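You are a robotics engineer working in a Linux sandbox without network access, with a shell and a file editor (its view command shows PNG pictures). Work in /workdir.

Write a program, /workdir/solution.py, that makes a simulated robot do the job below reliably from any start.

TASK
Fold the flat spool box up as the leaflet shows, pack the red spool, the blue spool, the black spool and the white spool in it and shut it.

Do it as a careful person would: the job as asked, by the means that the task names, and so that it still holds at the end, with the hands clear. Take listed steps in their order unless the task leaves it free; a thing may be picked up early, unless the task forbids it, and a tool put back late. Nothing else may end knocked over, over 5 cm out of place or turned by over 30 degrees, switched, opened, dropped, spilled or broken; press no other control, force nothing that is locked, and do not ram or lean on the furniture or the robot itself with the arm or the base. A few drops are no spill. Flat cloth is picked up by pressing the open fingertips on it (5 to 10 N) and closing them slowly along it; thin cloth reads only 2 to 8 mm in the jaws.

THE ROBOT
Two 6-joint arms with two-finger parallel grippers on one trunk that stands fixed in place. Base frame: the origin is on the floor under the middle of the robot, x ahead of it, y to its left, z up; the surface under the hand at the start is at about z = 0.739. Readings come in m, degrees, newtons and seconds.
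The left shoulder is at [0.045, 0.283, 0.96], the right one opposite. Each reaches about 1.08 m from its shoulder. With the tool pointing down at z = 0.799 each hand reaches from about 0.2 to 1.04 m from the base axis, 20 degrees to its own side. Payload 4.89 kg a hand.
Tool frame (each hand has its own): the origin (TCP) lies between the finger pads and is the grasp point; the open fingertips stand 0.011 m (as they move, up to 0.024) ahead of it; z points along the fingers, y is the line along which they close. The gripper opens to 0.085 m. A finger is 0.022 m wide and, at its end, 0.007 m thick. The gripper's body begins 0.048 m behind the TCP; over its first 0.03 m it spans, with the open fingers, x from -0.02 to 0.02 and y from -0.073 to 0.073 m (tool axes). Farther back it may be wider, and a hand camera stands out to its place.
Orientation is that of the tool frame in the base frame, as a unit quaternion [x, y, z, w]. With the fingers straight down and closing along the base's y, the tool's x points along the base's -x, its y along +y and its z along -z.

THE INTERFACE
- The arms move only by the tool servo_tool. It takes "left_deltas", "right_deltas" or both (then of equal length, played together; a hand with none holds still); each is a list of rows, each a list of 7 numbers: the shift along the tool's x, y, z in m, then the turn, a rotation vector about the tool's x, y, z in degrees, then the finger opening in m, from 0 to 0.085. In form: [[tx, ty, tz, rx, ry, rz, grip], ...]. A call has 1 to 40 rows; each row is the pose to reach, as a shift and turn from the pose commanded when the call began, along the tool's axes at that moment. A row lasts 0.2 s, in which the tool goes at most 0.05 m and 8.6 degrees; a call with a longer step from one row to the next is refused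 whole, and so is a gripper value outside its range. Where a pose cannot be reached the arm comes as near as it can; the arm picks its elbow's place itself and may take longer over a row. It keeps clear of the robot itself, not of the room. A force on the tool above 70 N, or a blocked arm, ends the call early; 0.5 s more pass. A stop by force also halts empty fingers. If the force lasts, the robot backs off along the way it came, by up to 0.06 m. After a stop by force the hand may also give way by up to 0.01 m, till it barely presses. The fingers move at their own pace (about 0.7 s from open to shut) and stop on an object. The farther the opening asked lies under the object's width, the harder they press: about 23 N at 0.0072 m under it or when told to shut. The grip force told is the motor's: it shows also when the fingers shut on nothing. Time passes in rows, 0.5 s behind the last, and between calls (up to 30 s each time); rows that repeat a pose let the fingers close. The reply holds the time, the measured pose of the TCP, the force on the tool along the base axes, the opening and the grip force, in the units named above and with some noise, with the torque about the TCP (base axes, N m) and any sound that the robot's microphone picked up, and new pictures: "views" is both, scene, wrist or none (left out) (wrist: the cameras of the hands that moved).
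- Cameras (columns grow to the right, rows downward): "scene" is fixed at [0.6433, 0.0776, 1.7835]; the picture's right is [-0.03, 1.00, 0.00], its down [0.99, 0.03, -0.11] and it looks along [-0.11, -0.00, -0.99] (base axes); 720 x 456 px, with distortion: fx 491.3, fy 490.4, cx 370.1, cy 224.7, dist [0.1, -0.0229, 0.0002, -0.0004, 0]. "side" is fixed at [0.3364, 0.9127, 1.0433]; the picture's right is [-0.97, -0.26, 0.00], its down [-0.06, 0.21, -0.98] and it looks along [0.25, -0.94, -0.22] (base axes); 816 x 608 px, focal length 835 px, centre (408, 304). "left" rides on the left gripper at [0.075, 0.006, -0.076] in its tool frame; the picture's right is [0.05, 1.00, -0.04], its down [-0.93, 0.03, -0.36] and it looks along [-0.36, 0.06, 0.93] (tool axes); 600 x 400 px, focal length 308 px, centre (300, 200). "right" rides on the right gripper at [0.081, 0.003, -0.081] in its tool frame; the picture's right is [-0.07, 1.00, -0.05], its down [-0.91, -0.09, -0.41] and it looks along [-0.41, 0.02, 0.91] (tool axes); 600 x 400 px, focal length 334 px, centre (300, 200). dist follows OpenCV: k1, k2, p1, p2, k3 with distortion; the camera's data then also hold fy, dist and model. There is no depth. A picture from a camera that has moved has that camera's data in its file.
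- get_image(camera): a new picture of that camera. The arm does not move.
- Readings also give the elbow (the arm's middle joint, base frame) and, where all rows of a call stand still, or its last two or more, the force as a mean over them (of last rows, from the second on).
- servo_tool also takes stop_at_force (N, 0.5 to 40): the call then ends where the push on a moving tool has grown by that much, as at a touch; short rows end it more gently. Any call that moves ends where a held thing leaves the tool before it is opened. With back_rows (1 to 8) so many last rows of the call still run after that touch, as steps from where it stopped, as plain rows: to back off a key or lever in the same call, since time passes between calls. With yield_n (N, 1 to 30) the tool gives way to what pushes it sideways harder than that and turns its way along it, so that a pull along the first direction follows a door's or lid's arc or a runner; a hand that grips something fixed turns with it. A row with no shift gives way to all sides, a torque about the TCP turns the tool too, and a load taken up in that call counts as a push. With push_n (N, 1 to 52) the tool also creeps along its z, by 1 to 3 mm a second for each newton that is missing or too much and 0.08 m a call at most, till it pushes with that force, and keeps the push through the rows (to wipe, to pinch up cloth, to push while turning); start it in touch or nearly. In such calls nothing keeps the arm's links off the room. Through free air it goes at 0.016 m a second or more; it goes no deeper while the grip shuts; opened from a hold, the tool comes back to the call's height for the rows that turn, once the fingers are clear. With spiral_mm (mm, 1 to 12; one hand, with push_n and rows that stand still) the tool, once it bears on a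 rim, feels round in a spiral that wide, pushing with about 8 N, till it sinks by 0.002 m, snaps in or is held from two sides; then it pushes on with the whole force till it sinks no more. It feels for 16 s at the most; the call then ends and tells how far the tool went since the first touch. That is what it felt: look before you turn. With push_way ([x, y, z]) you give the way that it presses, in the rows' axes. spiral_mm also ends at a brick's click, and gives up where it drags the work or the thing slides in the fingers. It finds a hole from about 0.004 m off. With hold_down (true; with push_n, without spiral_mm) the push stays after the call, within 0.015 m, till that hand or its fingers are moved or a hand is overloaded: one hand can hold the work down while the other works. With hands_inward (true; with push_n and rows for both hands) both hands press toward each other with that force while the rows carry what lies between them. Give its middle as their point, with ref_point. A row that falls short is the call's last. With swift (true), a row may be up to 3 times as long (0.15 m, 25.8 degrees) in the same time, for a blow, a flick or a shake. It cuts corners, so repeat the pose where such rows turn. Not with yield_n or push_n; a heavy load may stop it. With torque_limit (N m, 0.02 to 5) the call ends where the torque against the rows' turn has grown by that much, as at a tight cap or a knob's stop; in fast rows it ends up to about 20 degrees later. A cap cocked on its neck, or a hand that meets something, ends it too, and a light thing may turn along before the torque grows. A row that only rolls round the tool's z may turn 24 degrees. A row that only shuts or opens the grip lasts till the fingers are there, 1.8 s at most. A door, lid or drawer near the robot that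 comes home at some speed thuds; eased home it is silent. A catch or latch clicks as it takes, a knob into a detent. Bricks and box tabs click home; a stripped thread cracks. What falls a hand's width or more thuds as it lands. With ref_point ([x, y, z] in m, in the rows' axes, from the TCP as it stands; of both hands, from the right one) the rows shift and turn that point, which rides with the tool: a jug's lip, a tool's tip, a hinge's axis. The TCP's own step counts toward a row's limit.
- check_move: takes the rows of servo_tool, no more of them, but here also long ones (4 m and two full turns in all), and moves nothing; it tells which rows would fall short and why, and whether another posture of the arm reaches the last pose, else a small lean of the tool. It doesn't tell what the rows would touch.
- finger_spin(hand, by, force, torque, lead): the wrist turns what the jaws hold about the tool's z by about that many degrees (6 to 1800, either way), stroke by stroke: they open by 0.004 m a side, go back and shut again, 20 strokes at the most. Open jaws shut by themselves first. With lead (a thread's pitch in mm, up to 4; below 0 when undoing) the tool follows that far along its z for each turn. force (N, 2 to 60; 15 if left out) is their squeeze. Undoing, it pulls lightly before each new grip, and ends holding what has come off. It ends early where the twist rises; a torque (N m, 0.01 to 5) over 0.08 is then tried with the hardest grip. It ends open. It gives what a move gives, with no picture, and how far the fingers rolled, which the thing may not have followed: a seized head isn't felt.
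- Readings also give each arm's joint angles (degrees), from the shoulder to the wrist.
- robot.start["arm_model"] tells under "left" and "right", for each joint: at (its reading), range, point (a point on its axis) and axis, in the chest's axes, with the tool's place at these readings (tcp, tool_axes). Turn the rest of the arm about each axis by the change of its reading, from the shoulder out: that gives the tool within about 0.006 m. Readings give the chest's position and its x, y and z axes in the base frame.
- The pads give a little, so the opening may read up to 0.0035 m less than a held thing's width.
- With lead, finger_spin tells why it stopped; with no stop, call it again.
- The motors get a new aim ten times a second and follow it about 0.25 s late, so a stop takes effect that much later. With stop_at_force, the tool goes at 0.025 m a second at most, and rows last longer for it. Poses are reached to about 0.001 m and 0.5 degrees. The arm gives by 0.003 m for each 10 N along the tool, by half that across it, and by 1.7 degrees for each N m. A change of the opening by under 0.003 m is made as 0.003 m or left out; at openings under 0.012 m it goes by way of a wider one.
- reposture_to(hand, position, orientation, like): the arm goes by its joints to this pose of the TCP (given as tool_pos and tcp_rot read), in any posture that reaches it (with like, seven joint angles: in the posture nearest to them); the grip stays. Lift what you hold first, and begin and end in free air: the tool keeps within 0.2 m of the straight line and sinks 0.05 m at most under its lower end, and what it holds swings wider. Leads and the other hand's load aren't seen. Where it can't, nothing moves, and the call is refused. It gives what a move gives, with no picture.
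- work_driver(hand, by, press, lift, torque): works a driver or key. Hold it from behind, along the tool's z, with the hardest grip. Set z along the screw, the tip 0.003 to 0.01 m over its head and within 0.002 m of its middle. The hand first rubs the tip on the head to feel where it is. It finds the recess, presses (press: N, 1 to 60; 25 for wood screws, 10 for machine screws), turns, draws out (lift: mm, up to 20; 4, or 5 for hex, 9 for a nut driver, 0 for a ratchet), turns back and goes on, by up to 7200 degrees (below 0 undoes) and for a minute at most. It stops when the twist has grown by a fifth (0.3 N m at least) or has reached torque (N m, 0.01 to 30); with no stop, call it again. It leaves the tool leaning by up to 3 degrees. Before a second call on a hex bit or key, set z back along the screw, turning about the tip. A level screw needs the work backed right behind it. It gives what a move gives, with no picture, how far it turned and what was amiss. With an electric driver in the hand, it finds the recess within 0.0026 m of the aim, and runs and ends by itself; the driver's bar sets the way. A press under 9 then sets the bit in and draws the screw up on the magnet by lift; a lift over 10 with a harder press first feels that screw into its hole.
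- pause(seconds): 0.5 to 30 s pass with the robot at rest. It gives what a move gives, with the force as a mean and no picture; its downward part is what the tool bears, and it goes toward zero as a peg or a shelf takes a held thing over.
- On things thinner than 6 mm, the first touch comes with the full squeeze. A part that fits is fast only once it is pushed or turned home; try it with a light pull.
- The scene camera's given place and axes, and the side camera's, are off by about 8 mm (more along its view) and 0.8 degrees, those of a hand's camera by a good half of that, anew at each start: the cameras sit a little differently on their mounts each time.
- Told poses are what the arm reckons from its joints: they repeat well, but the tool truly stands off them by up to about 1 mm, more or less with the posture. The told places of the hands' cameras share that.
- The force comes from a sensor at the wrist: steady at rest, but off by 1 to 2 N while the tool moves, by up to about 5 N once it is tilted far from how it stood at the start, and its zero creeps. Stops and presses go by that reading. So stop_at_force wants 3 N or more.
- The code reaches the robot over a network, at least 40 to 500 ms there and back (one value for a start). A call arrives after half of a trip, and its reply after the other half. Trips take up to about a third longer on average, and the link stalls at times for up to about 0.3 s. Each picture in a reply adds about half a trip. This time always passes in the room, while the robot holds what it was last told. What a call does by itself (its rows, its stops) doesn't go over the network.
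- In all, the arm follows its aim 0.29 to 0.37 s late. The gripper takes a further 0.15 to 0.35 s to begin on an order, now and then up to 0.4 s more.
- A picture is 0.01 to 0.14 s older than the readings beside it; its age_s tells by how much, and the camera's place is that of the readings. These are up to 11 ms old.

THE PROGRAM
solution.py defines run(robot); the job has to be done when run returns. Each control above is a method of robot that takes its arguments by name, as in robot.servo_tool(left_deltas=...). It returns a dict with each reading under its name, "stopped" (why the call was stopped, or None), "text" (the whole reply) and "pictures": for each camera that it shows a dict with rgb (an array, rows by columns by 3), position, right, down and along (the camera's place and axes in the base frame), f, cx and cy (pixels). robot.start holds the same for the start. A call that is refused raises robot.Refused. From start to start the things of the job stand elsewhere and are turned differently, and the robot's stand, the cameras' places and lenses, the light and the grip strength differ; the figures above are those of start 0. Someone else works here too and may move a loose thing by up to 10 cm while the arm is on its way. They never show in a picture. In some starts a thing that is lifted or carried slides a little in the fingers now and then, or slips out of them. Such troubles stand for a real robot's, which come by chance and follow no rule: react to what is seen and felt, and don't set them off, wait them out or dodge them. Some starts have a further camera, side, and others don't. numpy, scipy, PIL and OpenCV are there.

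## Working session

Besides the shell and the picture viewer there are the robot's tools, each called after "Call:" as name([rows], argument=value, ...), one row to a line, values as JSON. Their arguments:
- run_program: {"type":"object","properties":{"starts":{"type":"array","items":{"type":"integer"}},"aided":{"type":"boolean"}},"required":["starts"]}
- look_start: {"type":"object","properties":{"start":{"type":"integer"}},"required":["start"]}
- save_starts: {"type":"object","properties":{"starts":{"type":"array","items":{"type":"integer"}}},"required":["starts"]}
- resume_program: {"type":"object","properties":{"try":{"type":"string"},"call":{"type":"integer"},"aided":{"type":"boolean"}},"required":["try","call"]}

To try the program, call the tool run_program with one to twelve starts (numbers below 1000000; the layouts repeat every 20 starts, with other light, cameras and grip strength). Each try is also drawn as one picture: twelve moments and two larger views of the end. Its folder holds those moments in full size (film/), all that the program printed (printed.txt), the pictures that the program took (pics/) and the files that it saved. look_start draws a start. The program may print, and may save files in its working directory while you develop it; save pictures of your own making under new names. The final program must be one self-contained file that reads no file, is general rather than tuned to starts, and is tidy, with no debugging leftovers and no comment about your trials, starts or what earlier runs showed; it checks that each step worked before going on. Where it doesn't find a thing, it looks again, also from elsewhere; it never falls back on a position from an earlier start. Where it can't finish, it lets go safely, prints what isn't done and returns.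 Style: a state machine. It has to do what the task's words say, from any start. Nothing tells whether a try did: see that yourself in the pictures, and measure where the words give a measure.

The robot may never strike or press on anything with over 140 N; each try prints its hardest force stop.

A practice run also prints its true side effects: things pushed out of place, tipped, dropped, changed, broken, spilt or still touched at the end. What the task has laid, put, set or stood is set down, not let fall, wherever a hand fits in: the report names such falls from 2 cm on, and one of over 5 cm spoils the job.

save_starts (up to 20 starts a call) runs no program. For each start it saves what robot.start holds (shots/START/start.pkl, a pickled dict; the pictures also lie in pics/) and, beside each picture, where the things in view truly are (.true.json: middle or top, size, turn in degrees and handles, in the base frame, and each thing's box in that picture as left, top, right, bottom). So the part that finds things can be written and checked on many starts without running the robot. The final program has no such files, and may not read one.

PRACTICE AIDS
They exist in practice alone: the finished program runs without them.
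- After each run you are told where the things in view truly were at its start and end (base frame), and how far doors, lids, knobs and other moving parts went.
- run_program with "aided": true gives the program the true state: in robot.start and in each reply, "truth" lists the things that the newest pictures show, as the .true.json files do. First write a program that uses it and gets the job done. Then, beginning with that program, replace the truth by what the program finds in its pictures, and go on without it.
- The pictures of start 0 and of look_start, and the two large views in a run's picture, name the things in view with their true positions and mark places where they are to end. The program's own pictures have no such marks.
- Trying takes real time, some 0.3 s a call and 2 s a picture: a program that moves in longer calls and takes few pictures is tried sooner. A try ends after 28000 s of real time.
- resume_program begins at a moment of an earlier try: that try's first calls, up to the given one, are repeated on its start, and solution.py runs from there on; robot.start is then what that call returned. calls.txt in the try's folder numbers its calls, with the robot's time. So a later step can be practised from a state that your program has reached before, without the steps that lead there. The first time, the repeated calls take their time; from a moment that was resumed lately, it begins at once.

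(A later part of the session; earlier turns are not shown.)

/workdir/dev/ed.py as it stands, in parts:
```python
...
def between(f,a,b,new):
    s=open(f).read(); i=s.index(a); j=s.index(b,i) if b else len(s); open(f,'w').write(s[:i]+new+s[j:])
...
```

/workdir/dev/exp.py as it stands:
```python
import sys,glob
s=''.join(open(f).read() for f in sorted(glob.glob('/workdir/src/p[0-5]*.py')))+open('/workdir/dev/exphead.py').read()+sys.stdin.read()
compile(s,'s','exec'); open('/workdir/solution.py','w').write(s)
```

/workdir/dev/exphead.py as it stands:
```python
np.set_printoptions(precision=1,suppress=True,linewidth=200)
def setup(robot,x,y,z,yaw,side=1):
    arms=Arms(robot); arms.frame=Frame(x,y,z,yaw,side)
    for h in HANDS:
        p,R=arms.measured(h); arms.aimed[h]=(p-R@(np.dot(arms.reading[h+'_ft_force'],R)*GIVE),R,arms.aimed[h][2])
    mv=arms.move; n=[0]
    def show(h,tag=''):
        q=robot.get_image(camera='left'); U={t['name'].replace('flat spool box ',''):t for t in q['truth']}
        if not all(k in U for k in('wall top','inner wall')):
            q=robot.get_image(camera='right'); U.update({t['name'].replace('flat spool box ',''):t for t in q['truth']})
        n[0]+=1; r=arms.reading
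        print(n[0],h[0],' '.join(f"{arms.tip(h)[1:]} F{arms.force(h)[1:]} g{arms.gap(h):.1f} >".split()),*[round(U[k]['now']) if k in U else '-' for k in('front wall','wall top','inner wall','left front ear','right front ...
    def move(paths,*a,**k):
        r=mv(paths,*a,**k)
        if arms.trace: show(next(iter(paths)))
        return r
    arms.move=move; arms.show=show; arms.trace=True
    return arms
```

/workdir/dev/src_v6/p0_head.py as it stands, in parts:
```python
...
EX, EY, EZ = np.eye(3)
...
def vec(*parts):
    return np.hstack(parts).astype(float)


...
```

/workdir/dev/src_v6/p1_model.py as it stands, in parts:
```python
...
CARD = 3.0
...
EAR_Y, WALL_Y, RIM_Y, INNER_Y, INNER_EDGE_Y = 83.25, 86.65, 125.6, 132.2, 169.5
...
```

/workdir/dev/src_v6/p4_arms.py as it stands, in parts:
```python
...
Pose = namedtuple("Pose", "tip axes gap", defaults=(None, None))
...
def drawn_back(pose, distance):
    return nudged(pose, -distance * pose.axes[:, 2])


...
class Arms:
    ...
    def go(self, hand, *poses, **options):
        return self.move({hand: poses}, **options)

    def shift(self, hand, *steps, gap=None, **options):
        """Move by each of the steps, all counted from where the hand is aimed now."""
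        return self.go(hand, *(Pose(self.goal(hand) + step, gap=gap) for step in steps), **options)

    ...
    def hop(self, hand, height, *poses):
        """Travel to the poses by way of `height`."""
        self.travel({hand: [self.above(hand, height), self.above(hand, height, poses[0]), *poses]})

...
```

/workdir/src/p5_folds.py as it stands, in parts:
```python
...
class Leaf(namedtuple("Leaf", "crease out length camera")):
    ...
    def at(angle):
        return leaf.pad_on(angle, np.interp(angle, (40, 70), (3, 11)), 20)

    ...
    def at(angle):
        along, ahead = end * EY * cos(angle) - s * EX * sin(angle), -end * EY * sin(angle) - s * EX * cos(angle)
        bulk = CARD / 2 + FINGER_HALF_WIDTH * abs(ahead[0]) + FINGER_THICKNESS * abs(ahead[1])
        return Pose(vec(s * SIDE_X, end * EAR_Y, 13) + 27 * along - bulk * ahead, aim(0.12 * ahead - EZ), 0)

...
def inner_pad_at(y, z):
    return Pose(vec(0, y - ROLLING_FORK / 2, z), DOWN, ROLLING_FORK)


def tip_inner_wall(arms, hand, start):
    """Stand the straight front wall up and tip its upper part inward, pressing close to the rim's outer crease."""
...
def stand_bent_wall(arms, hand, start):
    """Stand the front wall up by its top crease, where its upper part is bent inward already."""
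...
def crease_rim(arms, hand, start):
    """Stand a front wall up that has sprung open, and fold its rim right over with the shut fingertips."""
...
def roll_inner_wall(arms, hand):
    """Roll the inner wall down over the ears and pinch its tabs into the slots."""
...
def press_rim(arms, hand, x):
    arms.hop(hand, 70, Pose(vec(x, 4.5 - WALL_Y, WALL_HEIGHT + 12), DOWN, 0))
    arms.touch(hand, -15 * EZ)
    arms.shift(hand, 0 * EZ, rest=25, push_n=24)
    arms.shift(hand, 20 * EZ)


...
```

```bash
cd /workdir; cat src/p0*.py src/p1*.py
```

```text
"""Fold the flat spool box up, pack the four spools in it and shut it.

Lengths are in mm, angles in degrees and forces in newtons.  The box frame lies on the table
under the middle of the box's floor, with Y toward the lid, Z up and X toward the side wall that
is away from the robot while the box is folded.  It is left-handed where the lid points to the
robot's right, so that one set of motions serves both ways round.
"""
from collections import Counter, namedtuple
from contextlib import suppress
from enum import Enum
from itertools import cycle

import cv2
import numpy as np
from scipy import ndimage
from scipy.optimize import linear_sum_assignment
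from scipy.spatial import cKDTree
from scipy.spatial.transform import Rotation

EX, EY, EZ = np.eye(3)
HANDS = ("left", "right")
SPOOLS = ("red", "blue", "black", "white")
FAR, NEAR = 1, -1


class Trouble(Exception):
    """A step did not work out."""


def sin(angle):
    return np.sin(np.radians(angle))


def cos(angle):
    return np.cos(np.radians(angle))


def vec(*parts):
    return np.hstack(parts).astype(float)


def norm(vectors):
    return np.linalg.norm(vectors, axis=-1)


def unit(vectors):
    vectors = np.asarray(vectors, float)
    return vectors / (norm(vectors)[..., None] + 1e-12)


def wrap(angle, period=360):
    return (angle + period / 2) % period - period / 2


def turn(axis, angle):
    return cv2.Rodrigues(np.radians(angle) * np.asarray(axis, float))[0]


def aim(along, camera=-EX):
    """Tool axes for fingers that point `along`, with the hand's camera on the side `camera`."""
    z = unit(along)
    y = unit(np.cross(z, camera))
    return np.column_stack([np.cross(y, z), y, z])


# ------------------------------------------------------------------------------------------------
# The box: its cut, to a scale that is measured at each start
# ------------------------------------------------------------------------------------------------

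CARD = 3.0
SIDE_X, SIDE_EDGE_X, WING_X = 81.7, 121.0, 77.0
EAR_Y, WALL_Y, RIM_Y, INNER_Y, INNER_EDGE_Y = 83.25, 86.65, 125.6, 132.2, 169.5
FLAP_Y, FLAP_EDGE_Y = 288.7, 320.0


def cut():
    """The panels, parents first: fold, parent fold, point of the crease, way out, convex outline."""
    def band(y0, x0, y1, x1):
        return [(-x0, y0), (x0, y0), (x1, y1), (-x1, y1)]

    panels = [
        ("floor", None, 0 * EY, EY, band(-WALL_Y, SIDE_X, WALL_Y, SIDE_X)),
        ("front", "floor", -WALL_Y * EY, -EY, band(-WALL_Y, 84, -RIM_Y, 84)),
        ("rim", "front", -RIM_Y * EY, -EY, band(-RIM_Y, 79.3, -INNER_Y, 78.8)),
        ("inner", "rim", -INNER_Y * EY, -EY, band(-INNER_Y, 78.8, -INNER_EDGE_Y, 75.8)),
        ("back", "floor", WALL_Y * EY, EY, band(WALL_Y, 83, RIM_Y, 83)),
        ("lid", "back", RIM_Y * EY, EY, band(RIM_Y, 78.6, FLAP_Y, 78.6)),
        ("flap", "lid", FLAP_Y * EY, EY, band(FLAP_Y, 73, FLAP_EDGE_Y, 61)),
    ]
    for s in (FAR, NEAR):
        side = [(SIDE_X, -EAR_Y), (SIDE_EDGE_X, -EAR_Y), (SIDE_EDGE_X, EAR_Y), (SIDE_X, EAR_Y)]
        tab = [(27, -INNER_EDGE_Y), (62.5, -INNER_EDGE_Y), (60.5, -172.5), (30, -172.5)]
        wing = [(WING_X, 131), (83.6, 133), (89.7, 137.2), (97, 146), (108.8, 166), (108.8, 270), (WING_X, 283)]
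        panels += [
            (("side", s), "floor", s * SIDE_X * EX, s * EX, np.multiply(side, (s, 1))),
            (("tab", s), "inner", -INNER_EDGE_Y * EY, -EY, np.multiply(tab, (s, 1))),
            (("wing", s), "lid", s * WING_X * EX, s * EX, np.multiply(wing, (s, 1))),
        ]
        for name, t, end in (("front ear", -1, 133.3), ("back ear", 1, 129.6)):
            ear = [(85.5, EAR_Y), (119, EAR_Y), (119, end - 20), (109, end), (85.5, end)]
            panels.append(((name, s), ("side", s), t * EAR_Y * EY, t * EY, np.multiply(ear, (s, t))))
    return panels


PANELS = [(name, parent, crease + EZ * CARD / 2, np.cross(out, EZ),
           np.array([(x, y, z) for z in (0, CARD) for x, y in outline]))
          for name, parent, crease, out, outline in cut()]
PANEL_OF_CORNER = np.repeat(np.arange(len(PANELS)), [len(panel[-1]) for panel in PANELS])


class Frame:
    """A frame on the table; `side` is -1 where it is left-handed."""

    def __init__(self, x=0.0, y=0.0, z=0.0, yaw=0.0, side=1, scale=1.0):
        self.origin = vec(x, y, z)
        self.axes = turn(EZ, yaw) * (side, 1, 1)
        self.side = side
        self.scale = scale

    def to_base(self, points):
        return self.origin + self.scale * np.asarray(points, float) @ self.axes.T

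    def from_base(self, points):
        return (points - self.origin) @ self.axes / self.scale

    def tool_axes(self, axes):
        """A tool's axes in the base frame, right-handed also where this frame is not."""
        return self.axes @ axes * (1, self.side, 1)


def box_frame(belief):
    return Frame(*(belief[key] for key in ("x", "y", "z", "yaw", "side", "scale")))


def box_corners(belief):
    """The corners of all panels in the base frame, folded as `belief` tells."""
    placed = {None: (np.eye(3), np.zeros(3))}
    corners = []
    for name, parent, crease, axis, points in PANELS:
        rotation, shift = placed[parent]
        if belief[name]:
            fold = turn(axis, belief[name])
            rotation, shift = rotation @ fold, shift + rotation @ (crease - fold @ crease)
        placed[name] = rotation, shift
        corners.append(points @ rotation.T + shift)
    return box_frame(belief).to_base(np.vstack(corners))


def by_panel(corners):
    return {panel[0]: corners[PANEL_OF_CORNER == index] for index, panel in enumerate(PANELS)}


def mount_keys(camera):
    """A camera's errors: shift and turn along its own axes, and how far the card's edge blooms."""
    return [(camera, i) for i in range(7)]


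def first_belief(table_z):
    """All that is estimated from pictures: the box's pose, size and folds, and the cameras' errors."""
    belief = {"x": 0.0, "y": 0.0, "z": table_z, "yaw": 0.0, "side": 1, "scale": 1.0}
    belief.update({panel[0]: 0.0 for panel in PANELS})
    belief.update({key: 0.0 for camera in HANDS + ("scene",) for key in mount_keys(camera)})
    return belief
```

```bash
cd /workdir && cat runs/051_start115/printed.txt | head -60; python3 dev/exp.py <<'E'
def run(robot):
    arms=setup(robot,662.4,-69.0,733.2,-0.4); hand='right'
    tip_inner_wall(arms,hand,44)
    roll_inner_wall(arms,hand)
    press_rim(arms,hand,0)
    print(arms.clicks)
E
```

```text
1 r [-185.6 40.7] F[0.7 0.4] g22.8 > 45 14 2 85 84   
2 r [-111.7 70.5] F[-1.2 0.6] g22.8 > 81 18 4 88 88   
3 r [-81.6 58. ] F[-0.6 6.1] g22.8 > 91 42 12 97 96   
4 r [-81.8 45.7] F[1.7 7.2] g23.2 > 86 72 13 95 96   
5 r [-79.7 39.5] F[0.5 8.5] g22.8 > 88 86 13 96 97   
6 r [-77.9 33.2] F[0.8 8.8] g23.2 > 91 98 13 95 96   
7 r [-77.5 29.1] F[-3. 13.4] g24.8 > 91 99 26 94 95   
8 r [-77.5 21.9] F[-1.8 8.5] g24.0 > 91 99 38 94 94   
9 r [-77.4 17.4] F[-3.1 2.2] g24.4 > 91 99 45 93 93 STOP  
10 r [-74.9 15.3] F[-3.7 3.2] g30.0 > 90 97 41 90 90   
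11 r [-75. 7.5] F[-3.9 6.4] g29.6 > 90 98 48 90 90   
12 r [-76.6 6.9] F[-4.9 6.4] g25.2 > 90 98 55 90 90   
13 r [-77.6 6.5] F[-1.9 3.8] g24.0 > 89 97 58 90 90   
14 r [-78.5 6.7] F[-3.5 4.7] g22.4 > 89 92 66 90 90   
15 r [-79.7 6.5] F[-4.4 1. ] g20.0 > 90 82 80 90 90   
16 r [-82.3 7.3] F[-6.6 1.6] g14.9 > 90 72 99 90 90   
17 r [-84.7 7.2] F[-4.9 0.4] g9.2 > 90 71 109 90 90   
18 r [-84.8 7.4] F[-2.2 0.2] g9.2 > 90 72 109 90 90   
19 r [-84.8 7.3] F[-2.1 5.8] g9.2 > 90 72 108 90 90   
20 r [-85.3 6.8] F[0.2 0.5] g19.6 > 90 75 103 90 90   
21 r [-83.7 64.8] F[0.1 0.2] g19.6 > 89 76 103 90 90   
```

Call:
resume_program(try="047_start115", call=146, aided=true)

```text
start 115: the program ran to its end; ended at 403 s after 40 calls; force stops 0; side effects: reel box is still touched; picture: runs/057_start115/film.png
truly, at the start (base frame, m): flat spool box middle [0.71, -0.219, 0.735], turned 6.0 degrees; red spool middle [0.691, 0.228, 0.747], turned -103.0 degrees; flat spool box inside top [0.71, -0.217, 0.737], turned 6.0 degrees; blue spool middle [0.526, -0.356, 0.747], turned 78.0 degrees; black spool middle [0.788, 0.211, 0.747], turned -39.0 degrees; white spool middle [0.727, -0.429, 0.747], turned -117.0 degrees; flat spool box left front ear middle [0.62, -0.336, 0.735], turned to 0.0 degrees (shut 90.0, open 0.0); flat spool box lid flap middle [0.679, 0.084, 0.735], turned to 0.0 degrees (shut 90.0, open 0.0); flat spool box left lid wing middle [0.597, -0.019, 0.735], turned to 0.0 degrees (shut 90.0, open 0.0); flat spool box left side middle [0.609, -0.229, 0.735], turned to 0.0 degrees (shut 90.0, open 0.0); flat spool box inner wall middle [0.725, -0.369, 0.735], turned to 0.0 degrees (shut 90.0, open 0.0); flat spool box wall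 top middle [0.723, -0.347, 0.735], turned to 0.0 degrees (shut 90.0, open 0.0); flat spool box lid middle [0.689, -0.012, 0.735], turned to 0.0 degrees (shut 90.0, open 0.0); flat spool box front wall middle [0.721, -0.324, 0.735], turned to -0.0 degrees (shut 90.0, open 0.0); flat spool box left back ear middle [0.599, -0.124, 0.735], turned to 0.0 degrees (shut 90.0, open 0.0); flat spool box right lid wing middle [0.78, 0.0, 0.735], turned to 0.0 degrees (shut 90.0, open 0.0)
truly, at the end (base frame, m): flat spool box middle [0.662, -0.07, 0.735], turned -1.0 degrees; red spool middle [0.817, -0.443, 0.747], turned -102.0 degrees; flat spool box inside top [0.662, -0.068, 0.737], turned -1.0 degrees; blue spool middle [0.526, -0.356, 0.747], turned 78.0 degrees; white spool middle [0.727, -0.429, 0.747], turned -117.0 degrees; flat spool box wall top middle [0.661, -0.153, 0.775], turned to 89.7 degrees (shut 90.0, open 0.0); flat spool box back wall middle [0.663, 0.037, 0.735], turned to 0.0 degrees (shut 90.0, open 0.0); flat spool box inner wall middle [0.661, -0.149, 0.755], turned to 89.3 degrees (shut 90.0, open 0.0); flat spool box front wall middle [0.661, -0.156, 0.755], turned to 89.2 degrees (shut 90.0, open 0.0); flat spool box left front ear middle [0.603, -0.152, 0.755], turned to 89.5 degrees (shut 90.0, open 0.0); flat spool box right back ear middle [0.748, 0.035, 0.755], turned to -8.3 degrees (shut 90.0, open 0.0); flat spool box left back ear middle [0.576, 0.036, 0.755], turned to -13.0 degrees (shut 90.0, open 0.0); flat spool box right side middle [0.744, -0.07, 0.755], turned to 88.9 degrees (shut 90.0, open 0.0); flat spool box left side middle [0.58, -0.069, 0.755], turned to 88.9 degrees (shut 90.0, open 0.0); flat spool box lid middle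 [0.664, 0.138, 0.735], turned to -0.0 degrees (shut 90.0, open 0.0); flat spool box right lid wing middle [0.756, 0.139, 0.735], turned to 0.0 degrees (shut 90.0, open 0.0)
truly, parts that move: flat spool box left front ear turns from 90 (shut) to 0 (open) degrees: 0 at the start, 0 to 95.7 on the way, 89.5 at the end; flat spool box lid flap turns from 90 (shut) to 0 (open) degrees: 0 at the start, 0 to 0 on the way, 0 at the end; flat spool box left lid wing turns from 90 (shut) to 0 (open) degrees: 0 at the start, 0 to 0 on the way, 0 at the end; flat spool box left side turns from 90 (shut) to 0 (open) degrees: 0 at the start, 0 to 90.7 on the way, 88.9 at the end; flat spool box inner wall turns from 90 (shut) to 0 (open) degrees: 0 at the start, 0 to 108.4 on the way, 89.3 at the end; flat spool box wall top turns from 90 (shut) to 0 (open) degrees: 0 at the start, 0 to 98.4 on the way, 89.7 at the end; flat spool box lid turns from 90 (shut) to 0 (open) degrees: 0 at the start, 0 to 0 on the way, -0 at the end; flat spool box front wall turns from 90 (shut) to 0 (open) degrees: -0 at the start, -0 to 90.7 on the way, 89.2 at the end
1 r [-185.6 40.9] F[0.1 0.4] g22.8 > 45 14 2 85 84   
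2 r [-110.9 70.8] F[-1.3 0.4] g22.4 > 82 18 4 88 88   
3 r [-81.6 46.1] F[1.8 9.1] g23.2 > 87 74 13 96 96   
4 r [-76.7 16.3] F[-2.1 7.4] g24.0 > 91 98 49 92 92   
5 r [-73.6 14.9] F[-3.7 4.3] g30.0 > 91 97 43 91 91   
6 r [-75.2 4.1] F[-10.3 2.2] g27.2 > 89 92 65 90 91   
7 r [-76.7 4.3] F[-0.8 1.3] g24.8 > 89 88 68 90 90 STOP  
8 r [-77.5 4.2] F[-1.7 0.1] g22.8 > 89 89 70 90 90   
9 r [-78.6 4.2] F[-1.4 -1.4] g21.2 > 88 86 76 89 90   
10 r [-80.2 4.5] F[-3.6 -1.8] g18.4 > 88 79 88 89 89   
11 r [-81.6 5.4] F[-3.5 -3.8] g15.2 > 89 73 99 89 89   
12 r [-81.7 4.7] F[-0.4 3.6] g14.9 > 89 72 100 89 89   
13 r [-84.1 4.5] F[-4.6 3.4] g9.2 > 90 72 108 90 90   
14 r [-84.1 4.7] F[-3.9 3.4] g9.2 > 90 72 108 90 90   
15 r [-84.4 4.6] F[ 0.3 -0.2] g19.6 > 90 75 103 90 90   
16 r [-83.6 63.3] F[ 0.2 -0.2] g19.6 > 89 76 103 90 90   
17 r [-82.3 53.8] F[0.4 0.4] g0.0 > 89 76 102 90 90   
18 r [-82.2 43.8] F[0.1 0.4] g0.0 > 89 82 97 90 90 STOP CLICKCLICK 
19 r [-81.5 42.4] F[-0.1 25. ] g0.0 > 90 90 89 90 90   
20 r [-82.4 51.2] F[0. 0.4] g0.0 > 89 90 89 90 90   
2
```

```bash
cd /workdir && cat runs/056_start115/printed.txt | head -60; ls runs/056_start115 runs/047_start115
```

```text
1 r [-135. 52.8] F[0.6 0.1] g0.0 > 52 37 70 85 84   
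2 r [-86.6 46.7] F[-1. 1.2] g0.0 > 88 37 70 89 89   
3 r [-84.7 45.3] F[-7.1 11.3] g0.0 > 91 54 70 91 -   
4 r [-83.5 44.2] F[-7.2 28.7] g0.0 > 91 66 61 91 -   
5 r [-82.7 42. ] F[-4.4 39.4] g0.0 > 91 90 60 90 -   
6 r [-82.6 41.7] F[-5.1 45.8] g0.0 > 91 94 60 90 -   
7 r [-82.4 51.4] F[-0.1 0.2] g0.0 > 52 53 60 85 84   
8 r [-77.1 13.8] F[-1.5 2. ] g23.6 > 89 64 90 91 -   
9 r [-74.4 13.3] F[-4. 0.8] g29.1 > 90 62 84 91 -   
10 r [-73.9 5.1] F[-4.5 3.1] g29.1 > 90 62 84 91 -   
11 r [-76.5 4.2] F[-5.1 1.4] g24.4 > 90 62 93 92 -   
12 r [-77.5 4.4] F[-2.1 0.7] g22.4 > 89 62 96 90 -   
13 r [-79.4 4.2] F[-3.5 -0.1] g18.8 > 89 63 102 90 -   
14 r [-80.9 4.8] F[-2.1 -3. ] g15.9 > 89 64 104 90 -   
15 r [-82.3 6.1] F[-2.2 -3.2] g12.8 > 90 66 108 90 -   
16 r [-82.6 3.7] F[1.6 2.7] g12.4 > 90 68 107 90 - STOP  
17 r [-83.4 4.3] F[0.3 0.2] g18.0 > 90 70 108 90 90 STOP  
18 r [-84.1 4.2] F[-8.9 5.4] g9.2 > 90 70 110 90 90   
19 r [-83.9 3.8] F[1. 0.7] g20.0 > 90 70 108 90 90   
20 r [-80.5 63. ] F[0.4 0.2] g20.0 > 52 50 68 85 84   
runs/047_start115:
calls.txt
film
film.png
pics
printed.txt
solution.py

runs/056_start115:
calls.txt
film
film.png
pics
printed.txt
solution.py
```

```bash
cd /workdir && python3 - <<'E'
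exec(open('dev/ed.py').read())
between(F,'''    arms.hop(hand, 110, drawn_back(at(start, 40), 25))''','''def roll_inner_wall''','''    arms.hop(hand, 110, drawn_back(at(start, 40), 25))
    arms.go(hand, *(at(a, 40) for a in np.linspace(start, 86, 9)), pace=4, rest=1)
    arms.go(hand, *(at(86, a) for a in (55, 75, 94)), pace=2, rest=2)
    for push, rows in ((30, 12), (38, 12), (48, 39)):
        arms.shift(hand, 0 * EZ, rest=rows, push_n=push)
    arms.shift(hand, 30 * EZ, pace=5)


''')
E
sed -n '/^def crease_rim/,/^def press_rim/p' src/p5_folds.py; cat dev/ed.py
```

```text
def crease_rim(arms, hand, start):
    """Stand a front wall up that has sprung open, and fold its rim right over with the shut fingertips."""
    def at(front, rim):
        tilt = max(front + rim - 90, 35)
        ridge = (FRONT_LEAF.crease + (RIM_Y - WALL_Y) * vec(0, -cos(front), sin(front))
                 + (INNER_Y - RIM_Y) * vec(0, -cos(front + rim), sin(front + rim)))
        return drawn_back(Pose(ridge, aim(vec(0, cos(tilt), -sin(tilt))), 0), CARD / 2)

    arms.hop(hand, 110, drawn_back(at(start, 40), 25))
    arms.go(hand, *(at(a, 40) for a in np.linspace(start, 86, 9)), pace=4, rest=1)
    arms.go(hand, *(at(86, a) for a in (55, 75, 94)), pace=2, rest=2)
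    for push, rows in ((30, 12), (38, 12), (48, 39)):
        arms.shift(hand, 0 * EZ, rest=rows, push_n=push)
    arms.shift(hand, 30 * EZ, pace=5)


def roll_inner_wall(arms, hand):
    """Roll the inner wall down over the ears and pinch its tabs into the slots."""
    def pinch(width, z, gap):
        arms.go(hand, Pose(vec(0, (width - CARD) / 2 - WALL_Y, z), gap=gap), pace=2, rest=2)

    # A fingertip that strokes down the inner wall folds the rim right over.
    arms.go(hand, inner_pad_at(-67.5, 29), inner_pad_at(-65.5, 23), inner_pad_at(-65.5, 13.5), pace=2, rest=10)
    for z in (13.5, 4):
        pinch(30, z, 28.5)
    # A pinch at its lower edge eases the tabs over the floor, then draws them down into the slots.
    for gap, z in ((25, 4), (22, 4), (19, 5), (16, 6), (13, 8), (13, 3), (9, 3), (3, 3)):
        pinch(max(arms.gap(hand) - 3, INNER_Y - RIM_Y + CARD), z, gap)
    arms.shift(hand, 0 * EZ, gap=arms.gap(hand) + 11, rest=2)
    arms.shift(hand, 60 * EZ, pace=15)


def press_rim(arms, hand, x):
def sub(f,a,b,n=1):
    s=open(f).read(); assert s.count(a)>=1,(f,a); assert n==0 or s.count(a)==n,(f,a,s.count(a)); open(f,'w').write(s.replace(a,b))
def between(f,a,b,new):
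    s=open(f).read(); i=s.index(a); j=s.index(b,i) if b else len(s); open(f,'w').write(s[:i]+new+s[j:])
H,M,V,T,A,F,J=['/workdir/src/'+n for n in('p0_head.py','p1_model.py','p2_vision.py','p3_table.py','p4_arms.py','p5_folds.py','p6_job.py')]
```

```bash
cd /workdir && python3 dev/exp.py <<'E'
def run(robot):
    arms=setup(robot,662.4,-69.0,733.2,-0.4); hand='right'
    def pinch(width, z, gap):
        arms.go(hand, Pose(vec(0, (width - CARD) / 2 - WALL_Y, z), gap=gap), pace=2, rest=2)
    crease_rim(arms,hand,48)
    arms.trace=False
    stand_bent_wall(arms,hand,50)
    arms.trace=True
    arms.go(hand, inner_pad_at(-67.5, 29), inner_pad_at(-65.5, 23), inner_pad_at(-65.5, 13.5), pace=2, rest=10)
    for z in (13.5, 4):
        pinch(30, z, 28.5)
    for gap,z in ((25,4), (22,4), (19,6), (16,9), (13,12), (9,12), (3,12)):
        width = max(arms.gap(hand) - 3, INNER_Y - RIM_Y + CARD)
        pinch(width, z, gap)
    for i in range(4):
        arms.shift(hand, -3 * EZ, pace=1, rest=4)
    arms.shift(hand, 0 * EZ, gap=arms.gap(hand) + 11, rest=2)
    arms.shift(hand, 60 * EZ, pace=15)
    press_rim(arms,hand,0)
    print(arms.clicks)
E
```

```text
(no output)
```

Call:
resume_program(try="047_start115", call=168, aided=true)

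```text
start 115: the program ran to its end; ended at 490 s after 60 calls; force stops 0; side effects: reel box is still touched; picture: runs/058_start115/film.png
truly, at the start (base frame, m): flat spool box middle [0.71, -0.219, 0.735], turned 6.0 degrees; red spool middle [0.691, 0.228, 0.747], turned -103.0 degrees; flat spool box inside top [0.71, -0.217, 0.737], turned 6.0 degrees; blue spool middle [0.526, -0.356, 0.747], turned 78.0 degrees; black spool middle [0.788, 0.211, 0.747], turned -39.0 degrees; white spool middle [0.727, -0.429, 0.747], turned -117.0 degrees; flat spool box left front ear middle [0.62, -0.336, 0.735], turned to 0.0 degrees (shut 90.0, open 0.0); flat spool box lid flap middle [0.679, 0.084, 0.735], turned to 0.0 degrees (shut 90.0, open 0.0); flat spool box left lid wing middle [0.597, -0.019, 0.735], turned to 0.0 degrees (shut 90.0, open 0.0); flat spool box left side middle [0.609, -0.229, 0.735], turned to 0.0 degrees (shut 90.0, open 0.0); flat spool box inner wall middle [0.725, -0.369, 0.735], turned to 0.0 degrees (shut 90.0, open 0.0); flat spool box wall top middle [0.723, -0.347, 0.735], turned to 0.0 degrees (shut 90.0, open 0.0); flat spool box lid middle [0.689, -0.012, 0.735], turned to 0.0 degrees (shut 90.0, open 0.0); flat spool box front wall middle [0.721, -0.324, 0.735], turned to -0.0 degrees (shut 90.0, open 0.0); flat spool box left back ear middle [0.599, -0.124, 0.735], turned to 0.0 degrees (shut 90.0, open 0.0); flat spool box right lid wing middle [0.78, 0.0, 0.735], turned to 0.0 degrees (shut 90.0, open 0.0)
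truly, at the end (base frame, m): flat spool box middle [0.663, -0.069, 0.735], turned 0.0 degrees; red spool middle [0.817, -0.443, 0.747], turned -102.0 degrees; flat spool box inside top [0.663, -0.068, 0.737], turned 0.0 degrees; blue spool middle [0.526, -0.356, 0.747], turned 78.0 degrees; white spool middle [0.727, -0.429, 0.747], turned -117.0 degrees; flat spool box wall top middle [0.662, -0.153, 0.775], turned to 85.4 degrees (shut 90.0, open 0.0); flat spool box back wall middle [0.663, 0.037, 0.735], turned to 0.0 degrees (shut 90.0, open 0.0); flat spool box inner wall middle [0.662, -0.149, 0.756], turned to 93.5 degrees (shut 90.0, open 0.0); flat spool box front wall middle [0.662, -0.156, 0.755], turned to 89.2 degrees (shut 90.0, open 0.0); flat spool box left front ear middle [0.605, -0.153, 0.755], turned to 89.5 degrees (shut 90.0, open 0.0); flat spool box right back ear middle [0.748, 0.036, 0.755], turned to -8.3 degrees (shut 90.0, open 0.0); flat spool box left back ear middle [0.576, 0.036, 0.755], turned to -13.0 degrees (shut 90.0, open 0.0); flat spool box right side middle [0.744, -0.07, 0.755], turned to 88.7 degrees (shut 90.0, open 0.0); flat spool box left side middle [0.581, -0.069, 0.755], turned to 88.7 degrees (shut 90.0, open 0.0); flat spool box lid middle [0.663, 0.138, 0.736], turned to -0.0 degrees (shut 90.0, open 0.0); flat spool box right lid wing middle [0.755, 0.14, 0.736], turned to -0.0 degrees (shut 90.0, open 0.0)
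truly, parts that move: flat spool box left front ear turns from 90 (shut) to 0 (open) degrees: 0 at the start, 0 to 91.2 on the way, 89.5 at the end; flat spool box lid flap turns from 90 (shut) to 0 (open) degrees: 0 at the start, 0 to 0 on the way, 0 at the end; flat spool box left lid wing turns from 90 (shut) to 0 (open) degrees: 0 at the start, 0 to 0 on the way, 0 at the end; flat spool box left side turns from 90 (shut) to 0 (open) degrees: 0 at the start, 0 to 89.9 on the way, 88.7 at the end; flat spool box inner wall turns from 90 (shut) to 0 (open) degrees: 0 at the start, 0 to 109.9 on the way, 93.5 at the end; flat spool box wall top turns from 90 (shut) to 0 (open) degrees: 0 at the start, 0 to 95.2 on the way, 85.4 at the end; flat spool box lid turns from 90 (shut) to 0 (open) degrees: 0 at the start, -0.1 to 0 on the way, -0 at the end; flat spool box front wall turns from 90 (shut) to 0 (open) degrees: -0 at the start, -0 to 90.9 on the way, 89.2 at the end
1 r [-135.1 52.8] F[0.4 0.2] g0.0 > 52 37 70 85 84   
2 r [-87.3 46.3] F[-1.4 0.6] g0.0 > 88 37 70 89 89   
3 r [-84.4 45.2] F[-7.3 10.9] g0.0 > 91 54 70 91 -   
4 r [-83.6 44.2] F[-6.6 31.1] g0.0 > 91 66 61 91 -   
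5 r [-82.8 42.1] F[-4.2 38.9] g0.0 > 91 90 60 90 -   
6 r [-82.6 41.7] F[-4.7 47.6] g0.0 > 91 95 59 90 -   
7 r [-82.2 49.9] F[0.7 0.2] g0.0 > 52 56 59 85 84   
8 r [-77.1 14.3] F[-1.8 2.9] g23.6 > 89 65 88 91 -   
9 r [-74.2 14. ] F[-4.2 1.9] g29.1 > 89 63 82 91 -   
10 r [-74.2 5.6] F[-4.2 2.7] g29.1 > 89 64 82 91 -   
11 r [-76.3 4.7] F[-5.4 2.8] g24.8 > 90 61 93 91 -   
12 r [-77.8 5. ] F[-2.7 0.9] g21.6 > 89 62 98 90 -   
13 r [-79. 5.] F[-1.6 -2.7] g19.2 > 89 63 100 90 -   
14 r [-81.3 6.3] F[-1.4 1.2] g14.9 > 89 66 105 90 - STOP  
15 r [-82.7 10.9] F[-1.3 -2.2] g12.4 > 89 68 106 90 - STOP  
16 r [-84. 10.7] F[-1.7 -0.1] g9.2 > 90 70 110 90 90   
17 r [-84. 10.9] F[-2.1 -0.4] g9.2 > 90 70 110 90 90   
18 r [-84. 10.9] F[-1.9 5.9] g9.2 > 90 70 110 90 90   
19 r [-84. 10.] F[-3.1 12.9] g9.2 > 90 71 109 90 90   
20 r [-84. 10.] F[-3.8 17.2] g9.2 > 90 71 109 90 90   
21 r [-84. 9.9] F[-2.7 22. ] g9.2 > 90 71 109 90 90   
22 r [-84.2 10. ] F[0.3 0.1] g20.0 > 90 72 107 90 90   
23 r [-83.2 59.3] F[ 0.5 -0.3] g20.0 > 90 72 107 90 90   
24 r [-82.3 53.1] F[0.6 0.1] g0.0 > 90 72 107 90 90   
25 r [-82.3 44. ] F[-0.1 0.4] g0.0 > 89 81 98 90 - STOP CLICKCLICK 
26 r [-81. 42.3] F[ 0.8 25.4] g0.0 > 90 86 94 90 -   
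27 r [-82. 51.] F[ 0.5 -0.5] g0.0 > 89 85 94 90 -   
2
```

```bash
cd /workdir && python3 dev/exp.py <<'E'
def run(robot):
    arms=setup(robot,662.4,-69.0,733.2,-0.4); hand='right'
    def pinch(width, z, gap):
        arms.go(hand, Pose(vec(0, (width - CARD) / 2 - WALL_Y, z), gap=gap), pace=2, rest=2)
    arms.trace=False
    crease_rim(arms,hand,48)
    stand_bent_wall(arms,hand,50)
    arms.trace=True
    arms.go(hand, inner_pad_at(-67.5, 29), inner_pad_at(-65.5, 23), inner_pad_at(-65.5, 13.5), pace=2, rest=10)
    for z in (13.5, 4):
        pinch(30, z, 28.5)
    for gap,z in ((25,4), (22,4), (19,8), (16,14), (16,14), (12.5,14), (12.5,10), (12.5,6), (12.5,2), (9,2), (3,2)):
        width = max(arms.gap(hand) - 3, INNER_Y - RIM_Y + CARD)
        pinch(width, z, gap)
    arms.shift(hand, 0 * EZ, gap=arms.gap(hand) + 11, rest=2)
    arms.shift(hand, 60 * EZ, pace=15)
    press_rim(arms,hand,0)
    print(arms.clicks)
E
```

```text
(no output)
```

Call:
resume_program(try="047_start115", call=168, aided=true)

```text
start 115: the program ran to its end; ended at 488 s after 53 calls; force stops 0; side effects: reel box is still touched; picture: runs/059_start115/film.png
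truly, at the start (base frame, m): flat spool box middle [0.71, -0.219, 0.735], turned 6.0 degrees; red spool middle [0.691, 0.228, 0.747], turned -103.0 degrees; flat spool box inside top [0.71, -0.217, 0.737], turned 6.0 degrees; blue spool middle [0.526, -0.356, 0.747], turned 78.0 degrees; black spool middle [0.788, 0.211, 0.747], turned -39.0 degrees; white spool middle [0.727, -0.429, 0.747], turned -117.0 degrees; flat spool box left front ear middle [0.62, -0.336, 0.735], turned to 0.0 degrees (shut 90.0, open 0.0); flat spool box lid flap middle [0.679, 0.084, 0.735], turned to 0.0 degrees (shut 90.0, open 0.0); flat spool box left lid wing middle [0.597, -0.019, 0.735], turned to 0.0 degrees (shut 90.0, open 0.0); flat spool box left side middle [0.609, -0.229, 0.735], turned to 0.0 degrees (shut 90.0, open 0.0); flat spool box inner wall middle [0.725, -0.369, 0.735], turned to 0.0 degrees (shut 90.0, open 0.0); flat spool box wall top middle [0.723, -0.347, 0.735], turned to 0.0 degrees (shut 90.0, open 0.0); flat spool box lid middle [0.689, -0.012, 0.735], turned to 0.0 degrees (shut 90.0, open 0.0); flat spool box front wall middle [0.721, -0.324, 0.735], turned to -0.0 degrees (shut 90.0, open 0.0); flat spool box left back ear middle [0.599, -0.124, 0.735], turned to 0.0 degrees (shut 90.0, open 0.0); flat spool box right lid wing middle [0.78, 0.0, 0.735], turned to 0.0 degrees (shut 90.0, open 0.0)
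truly, at the end (base frame, m): flat spool box middle [0.663, -0.069, 0.735], turned 0.0 degrees; red spool middle [0.817, -0.443, 0.747], turned -102.0 degrees; flat spool box inside top [0.663, -0.068, 0.737], turned 0.0 degrees; blue spool middle [0.526, -0.356, 0.747], turned 78.0 degrees; white spool middle [0.727, -0.429, 0.747], turned -117.0 degrees; flat spool box wall top middle [0.662, -0.153, 0.775], turned to 85.2 degrees (shut 90.0, open 0.0); flat spool box back wall middle [0.663, 0.037, 0.735], turned to 0.0 degrees (shut 90.0, open 0.0); flat spool box inner wall middle [0.662, -0.149, 0.756], turned to 93.8 degrees (shut 90.0, open 0.0); flat spool box front wall middle [0.662, -0.156, 0.755], turned to 89.2 degrees (shut 90.0, open 0.0); flat spool box left front ear middle [0.605, -0.152, 0.755], turned to 89.5 degrees (shut 90.0, open 0.0); flat spool box right back ear middle [0.748, 0.036, 0.755], turned to -8.3 degrees (shut 90.0, open 0.0); flat spool box left back ear middle [0.576, 0.036, 0.755], turned to -13.0 degrees (shut 90.0, open 0.0); flat spool box right side middle [0.745, -0.07, 0.755], turned to 88.7 degrees (shut 90.0, open 0.0); flat spool box left side middle [0.581, -0.069, 0.755], turned to 88.7 degrees (shut 90.0, open 0.0); flat spool box lid middle [0.664, 0.138, 0.735], turned to -0.0 degrees (shut 90.0, open 0.0); flat spool box right lid wing middle [0.756, 0.14, 0.735], turned to -0.0 degrees (shut 90.0, open 0.0)
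truly, parts that move: flat spool box left front ear turns from 90 (shut) to 0 (open) degrees: 0 at the start, 0 to 91.4 on the way, 89.5 at the end; flat spool box lid flap turns from 90 (shut) to 0 (open) degrees: 0 at the start, 0 to 0 on the way, 0 at the end; flat spool box left lid wing turns from 90 (shut) to 0 (open) degrees: 0 at the start, 0 to 0 on the way, 0 at the end; flat spool box left side turns from 90 (shut) to 0 (open) degrees: 0 at the start, 0 to 89.9 on the way, 88.7 at the end; flat spool box inner wall turns from 90 (shut) to 0 (open) degrees: 0 at the start, 0 to 109.5 on the way, 93.8 at the end; flat spool box wall top turns from 90 (shut) to 0 (open) degrees: 0 at the start, 0 to 95.2 on the way, 85.2 at the end; flat spool box lid turns from 90 (shut) to 0 (open) degrees: 0 at the start, -0.1 to 0 on the way, -0 at the end; flat spool box front wall turns from 90 (shut) to 0 (open) degrees: -0 at the start, -0 to 90.9 on the way, 89.2 at the end
1 r [-77.1 15.1] F[-3.1 3.5] g23.6 > 89 64 88 91 -   
2 r [-74.1 14.1] F[-4.1 2.9] g29.1 > 89 63 82 91 -   
3 r [-73.9 5.4] F[-4.6 4. ] g29.6 > 89 63 82 91 -   
4 r [-76.9 4.9] F[-3.1 1.8] g23.6 > 90 60 96 91 - STOP  
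5 r [-78.8 4.7] F[-0.7 0.5] g22.0 > 88 62 98 89 -   
6 r [-79.4 6.9] F[-2.2 -3.5] g18.8 > 90 64 101 90 -   
7 r [-81. 13.2] F[-2.4 -2.8] g15.2 > 90 66 102 90 -   
8 r [-81.5 14.2] F[ 0.6 -1.2] g15.2 > 89 67 102 89 -   
9 r [-82.9 14.5] F[-0.8 -0.8] g12.0 > 90 69 106 90 -   
10 r [-82.9 11.9] F[0.8 1.4] g11.6 > 90 70 106 90 - STOP  
11 r [-82.8 7.7] F[1. 3.6] g11.6 > 90 70 106 90 -   
12 r [-83. 4.4] F[2.2 4.1] g12.0 > 90 70 106 90 -   
13 r [-84. 4.1] F[-0.9 4.4] g9.2 > 90 71 110 90 90   
14 r [-84. 4.2] F[-1.1 4.3] g9.2 > 90 71 109 90 90   
15 r [-84.3 4.5] F[ 0.4 -0.1] g20.0 > 90 71 107 90 90   
16 r [-83.2 62. ] F[ 0.4 -0.3] g20.0 > 90 71 107 90 90   
17 r [-82.3 54.6] F[0.1 0. ] g0.0 > 90 71 107 90 90   
18 r [-82.2 44.7] F[0.7 0.3] g0.0 > 89 80 99 90 - STOP  
19 r [-81.5 42.5] F[ 0.5 22.4] g0.0 > 90 86 95 90 90  CLICKCLICK 
20 r [-82.5 51.5] F[0.3 0.1] g0.0 > 89 85 94 90 -   
2
```

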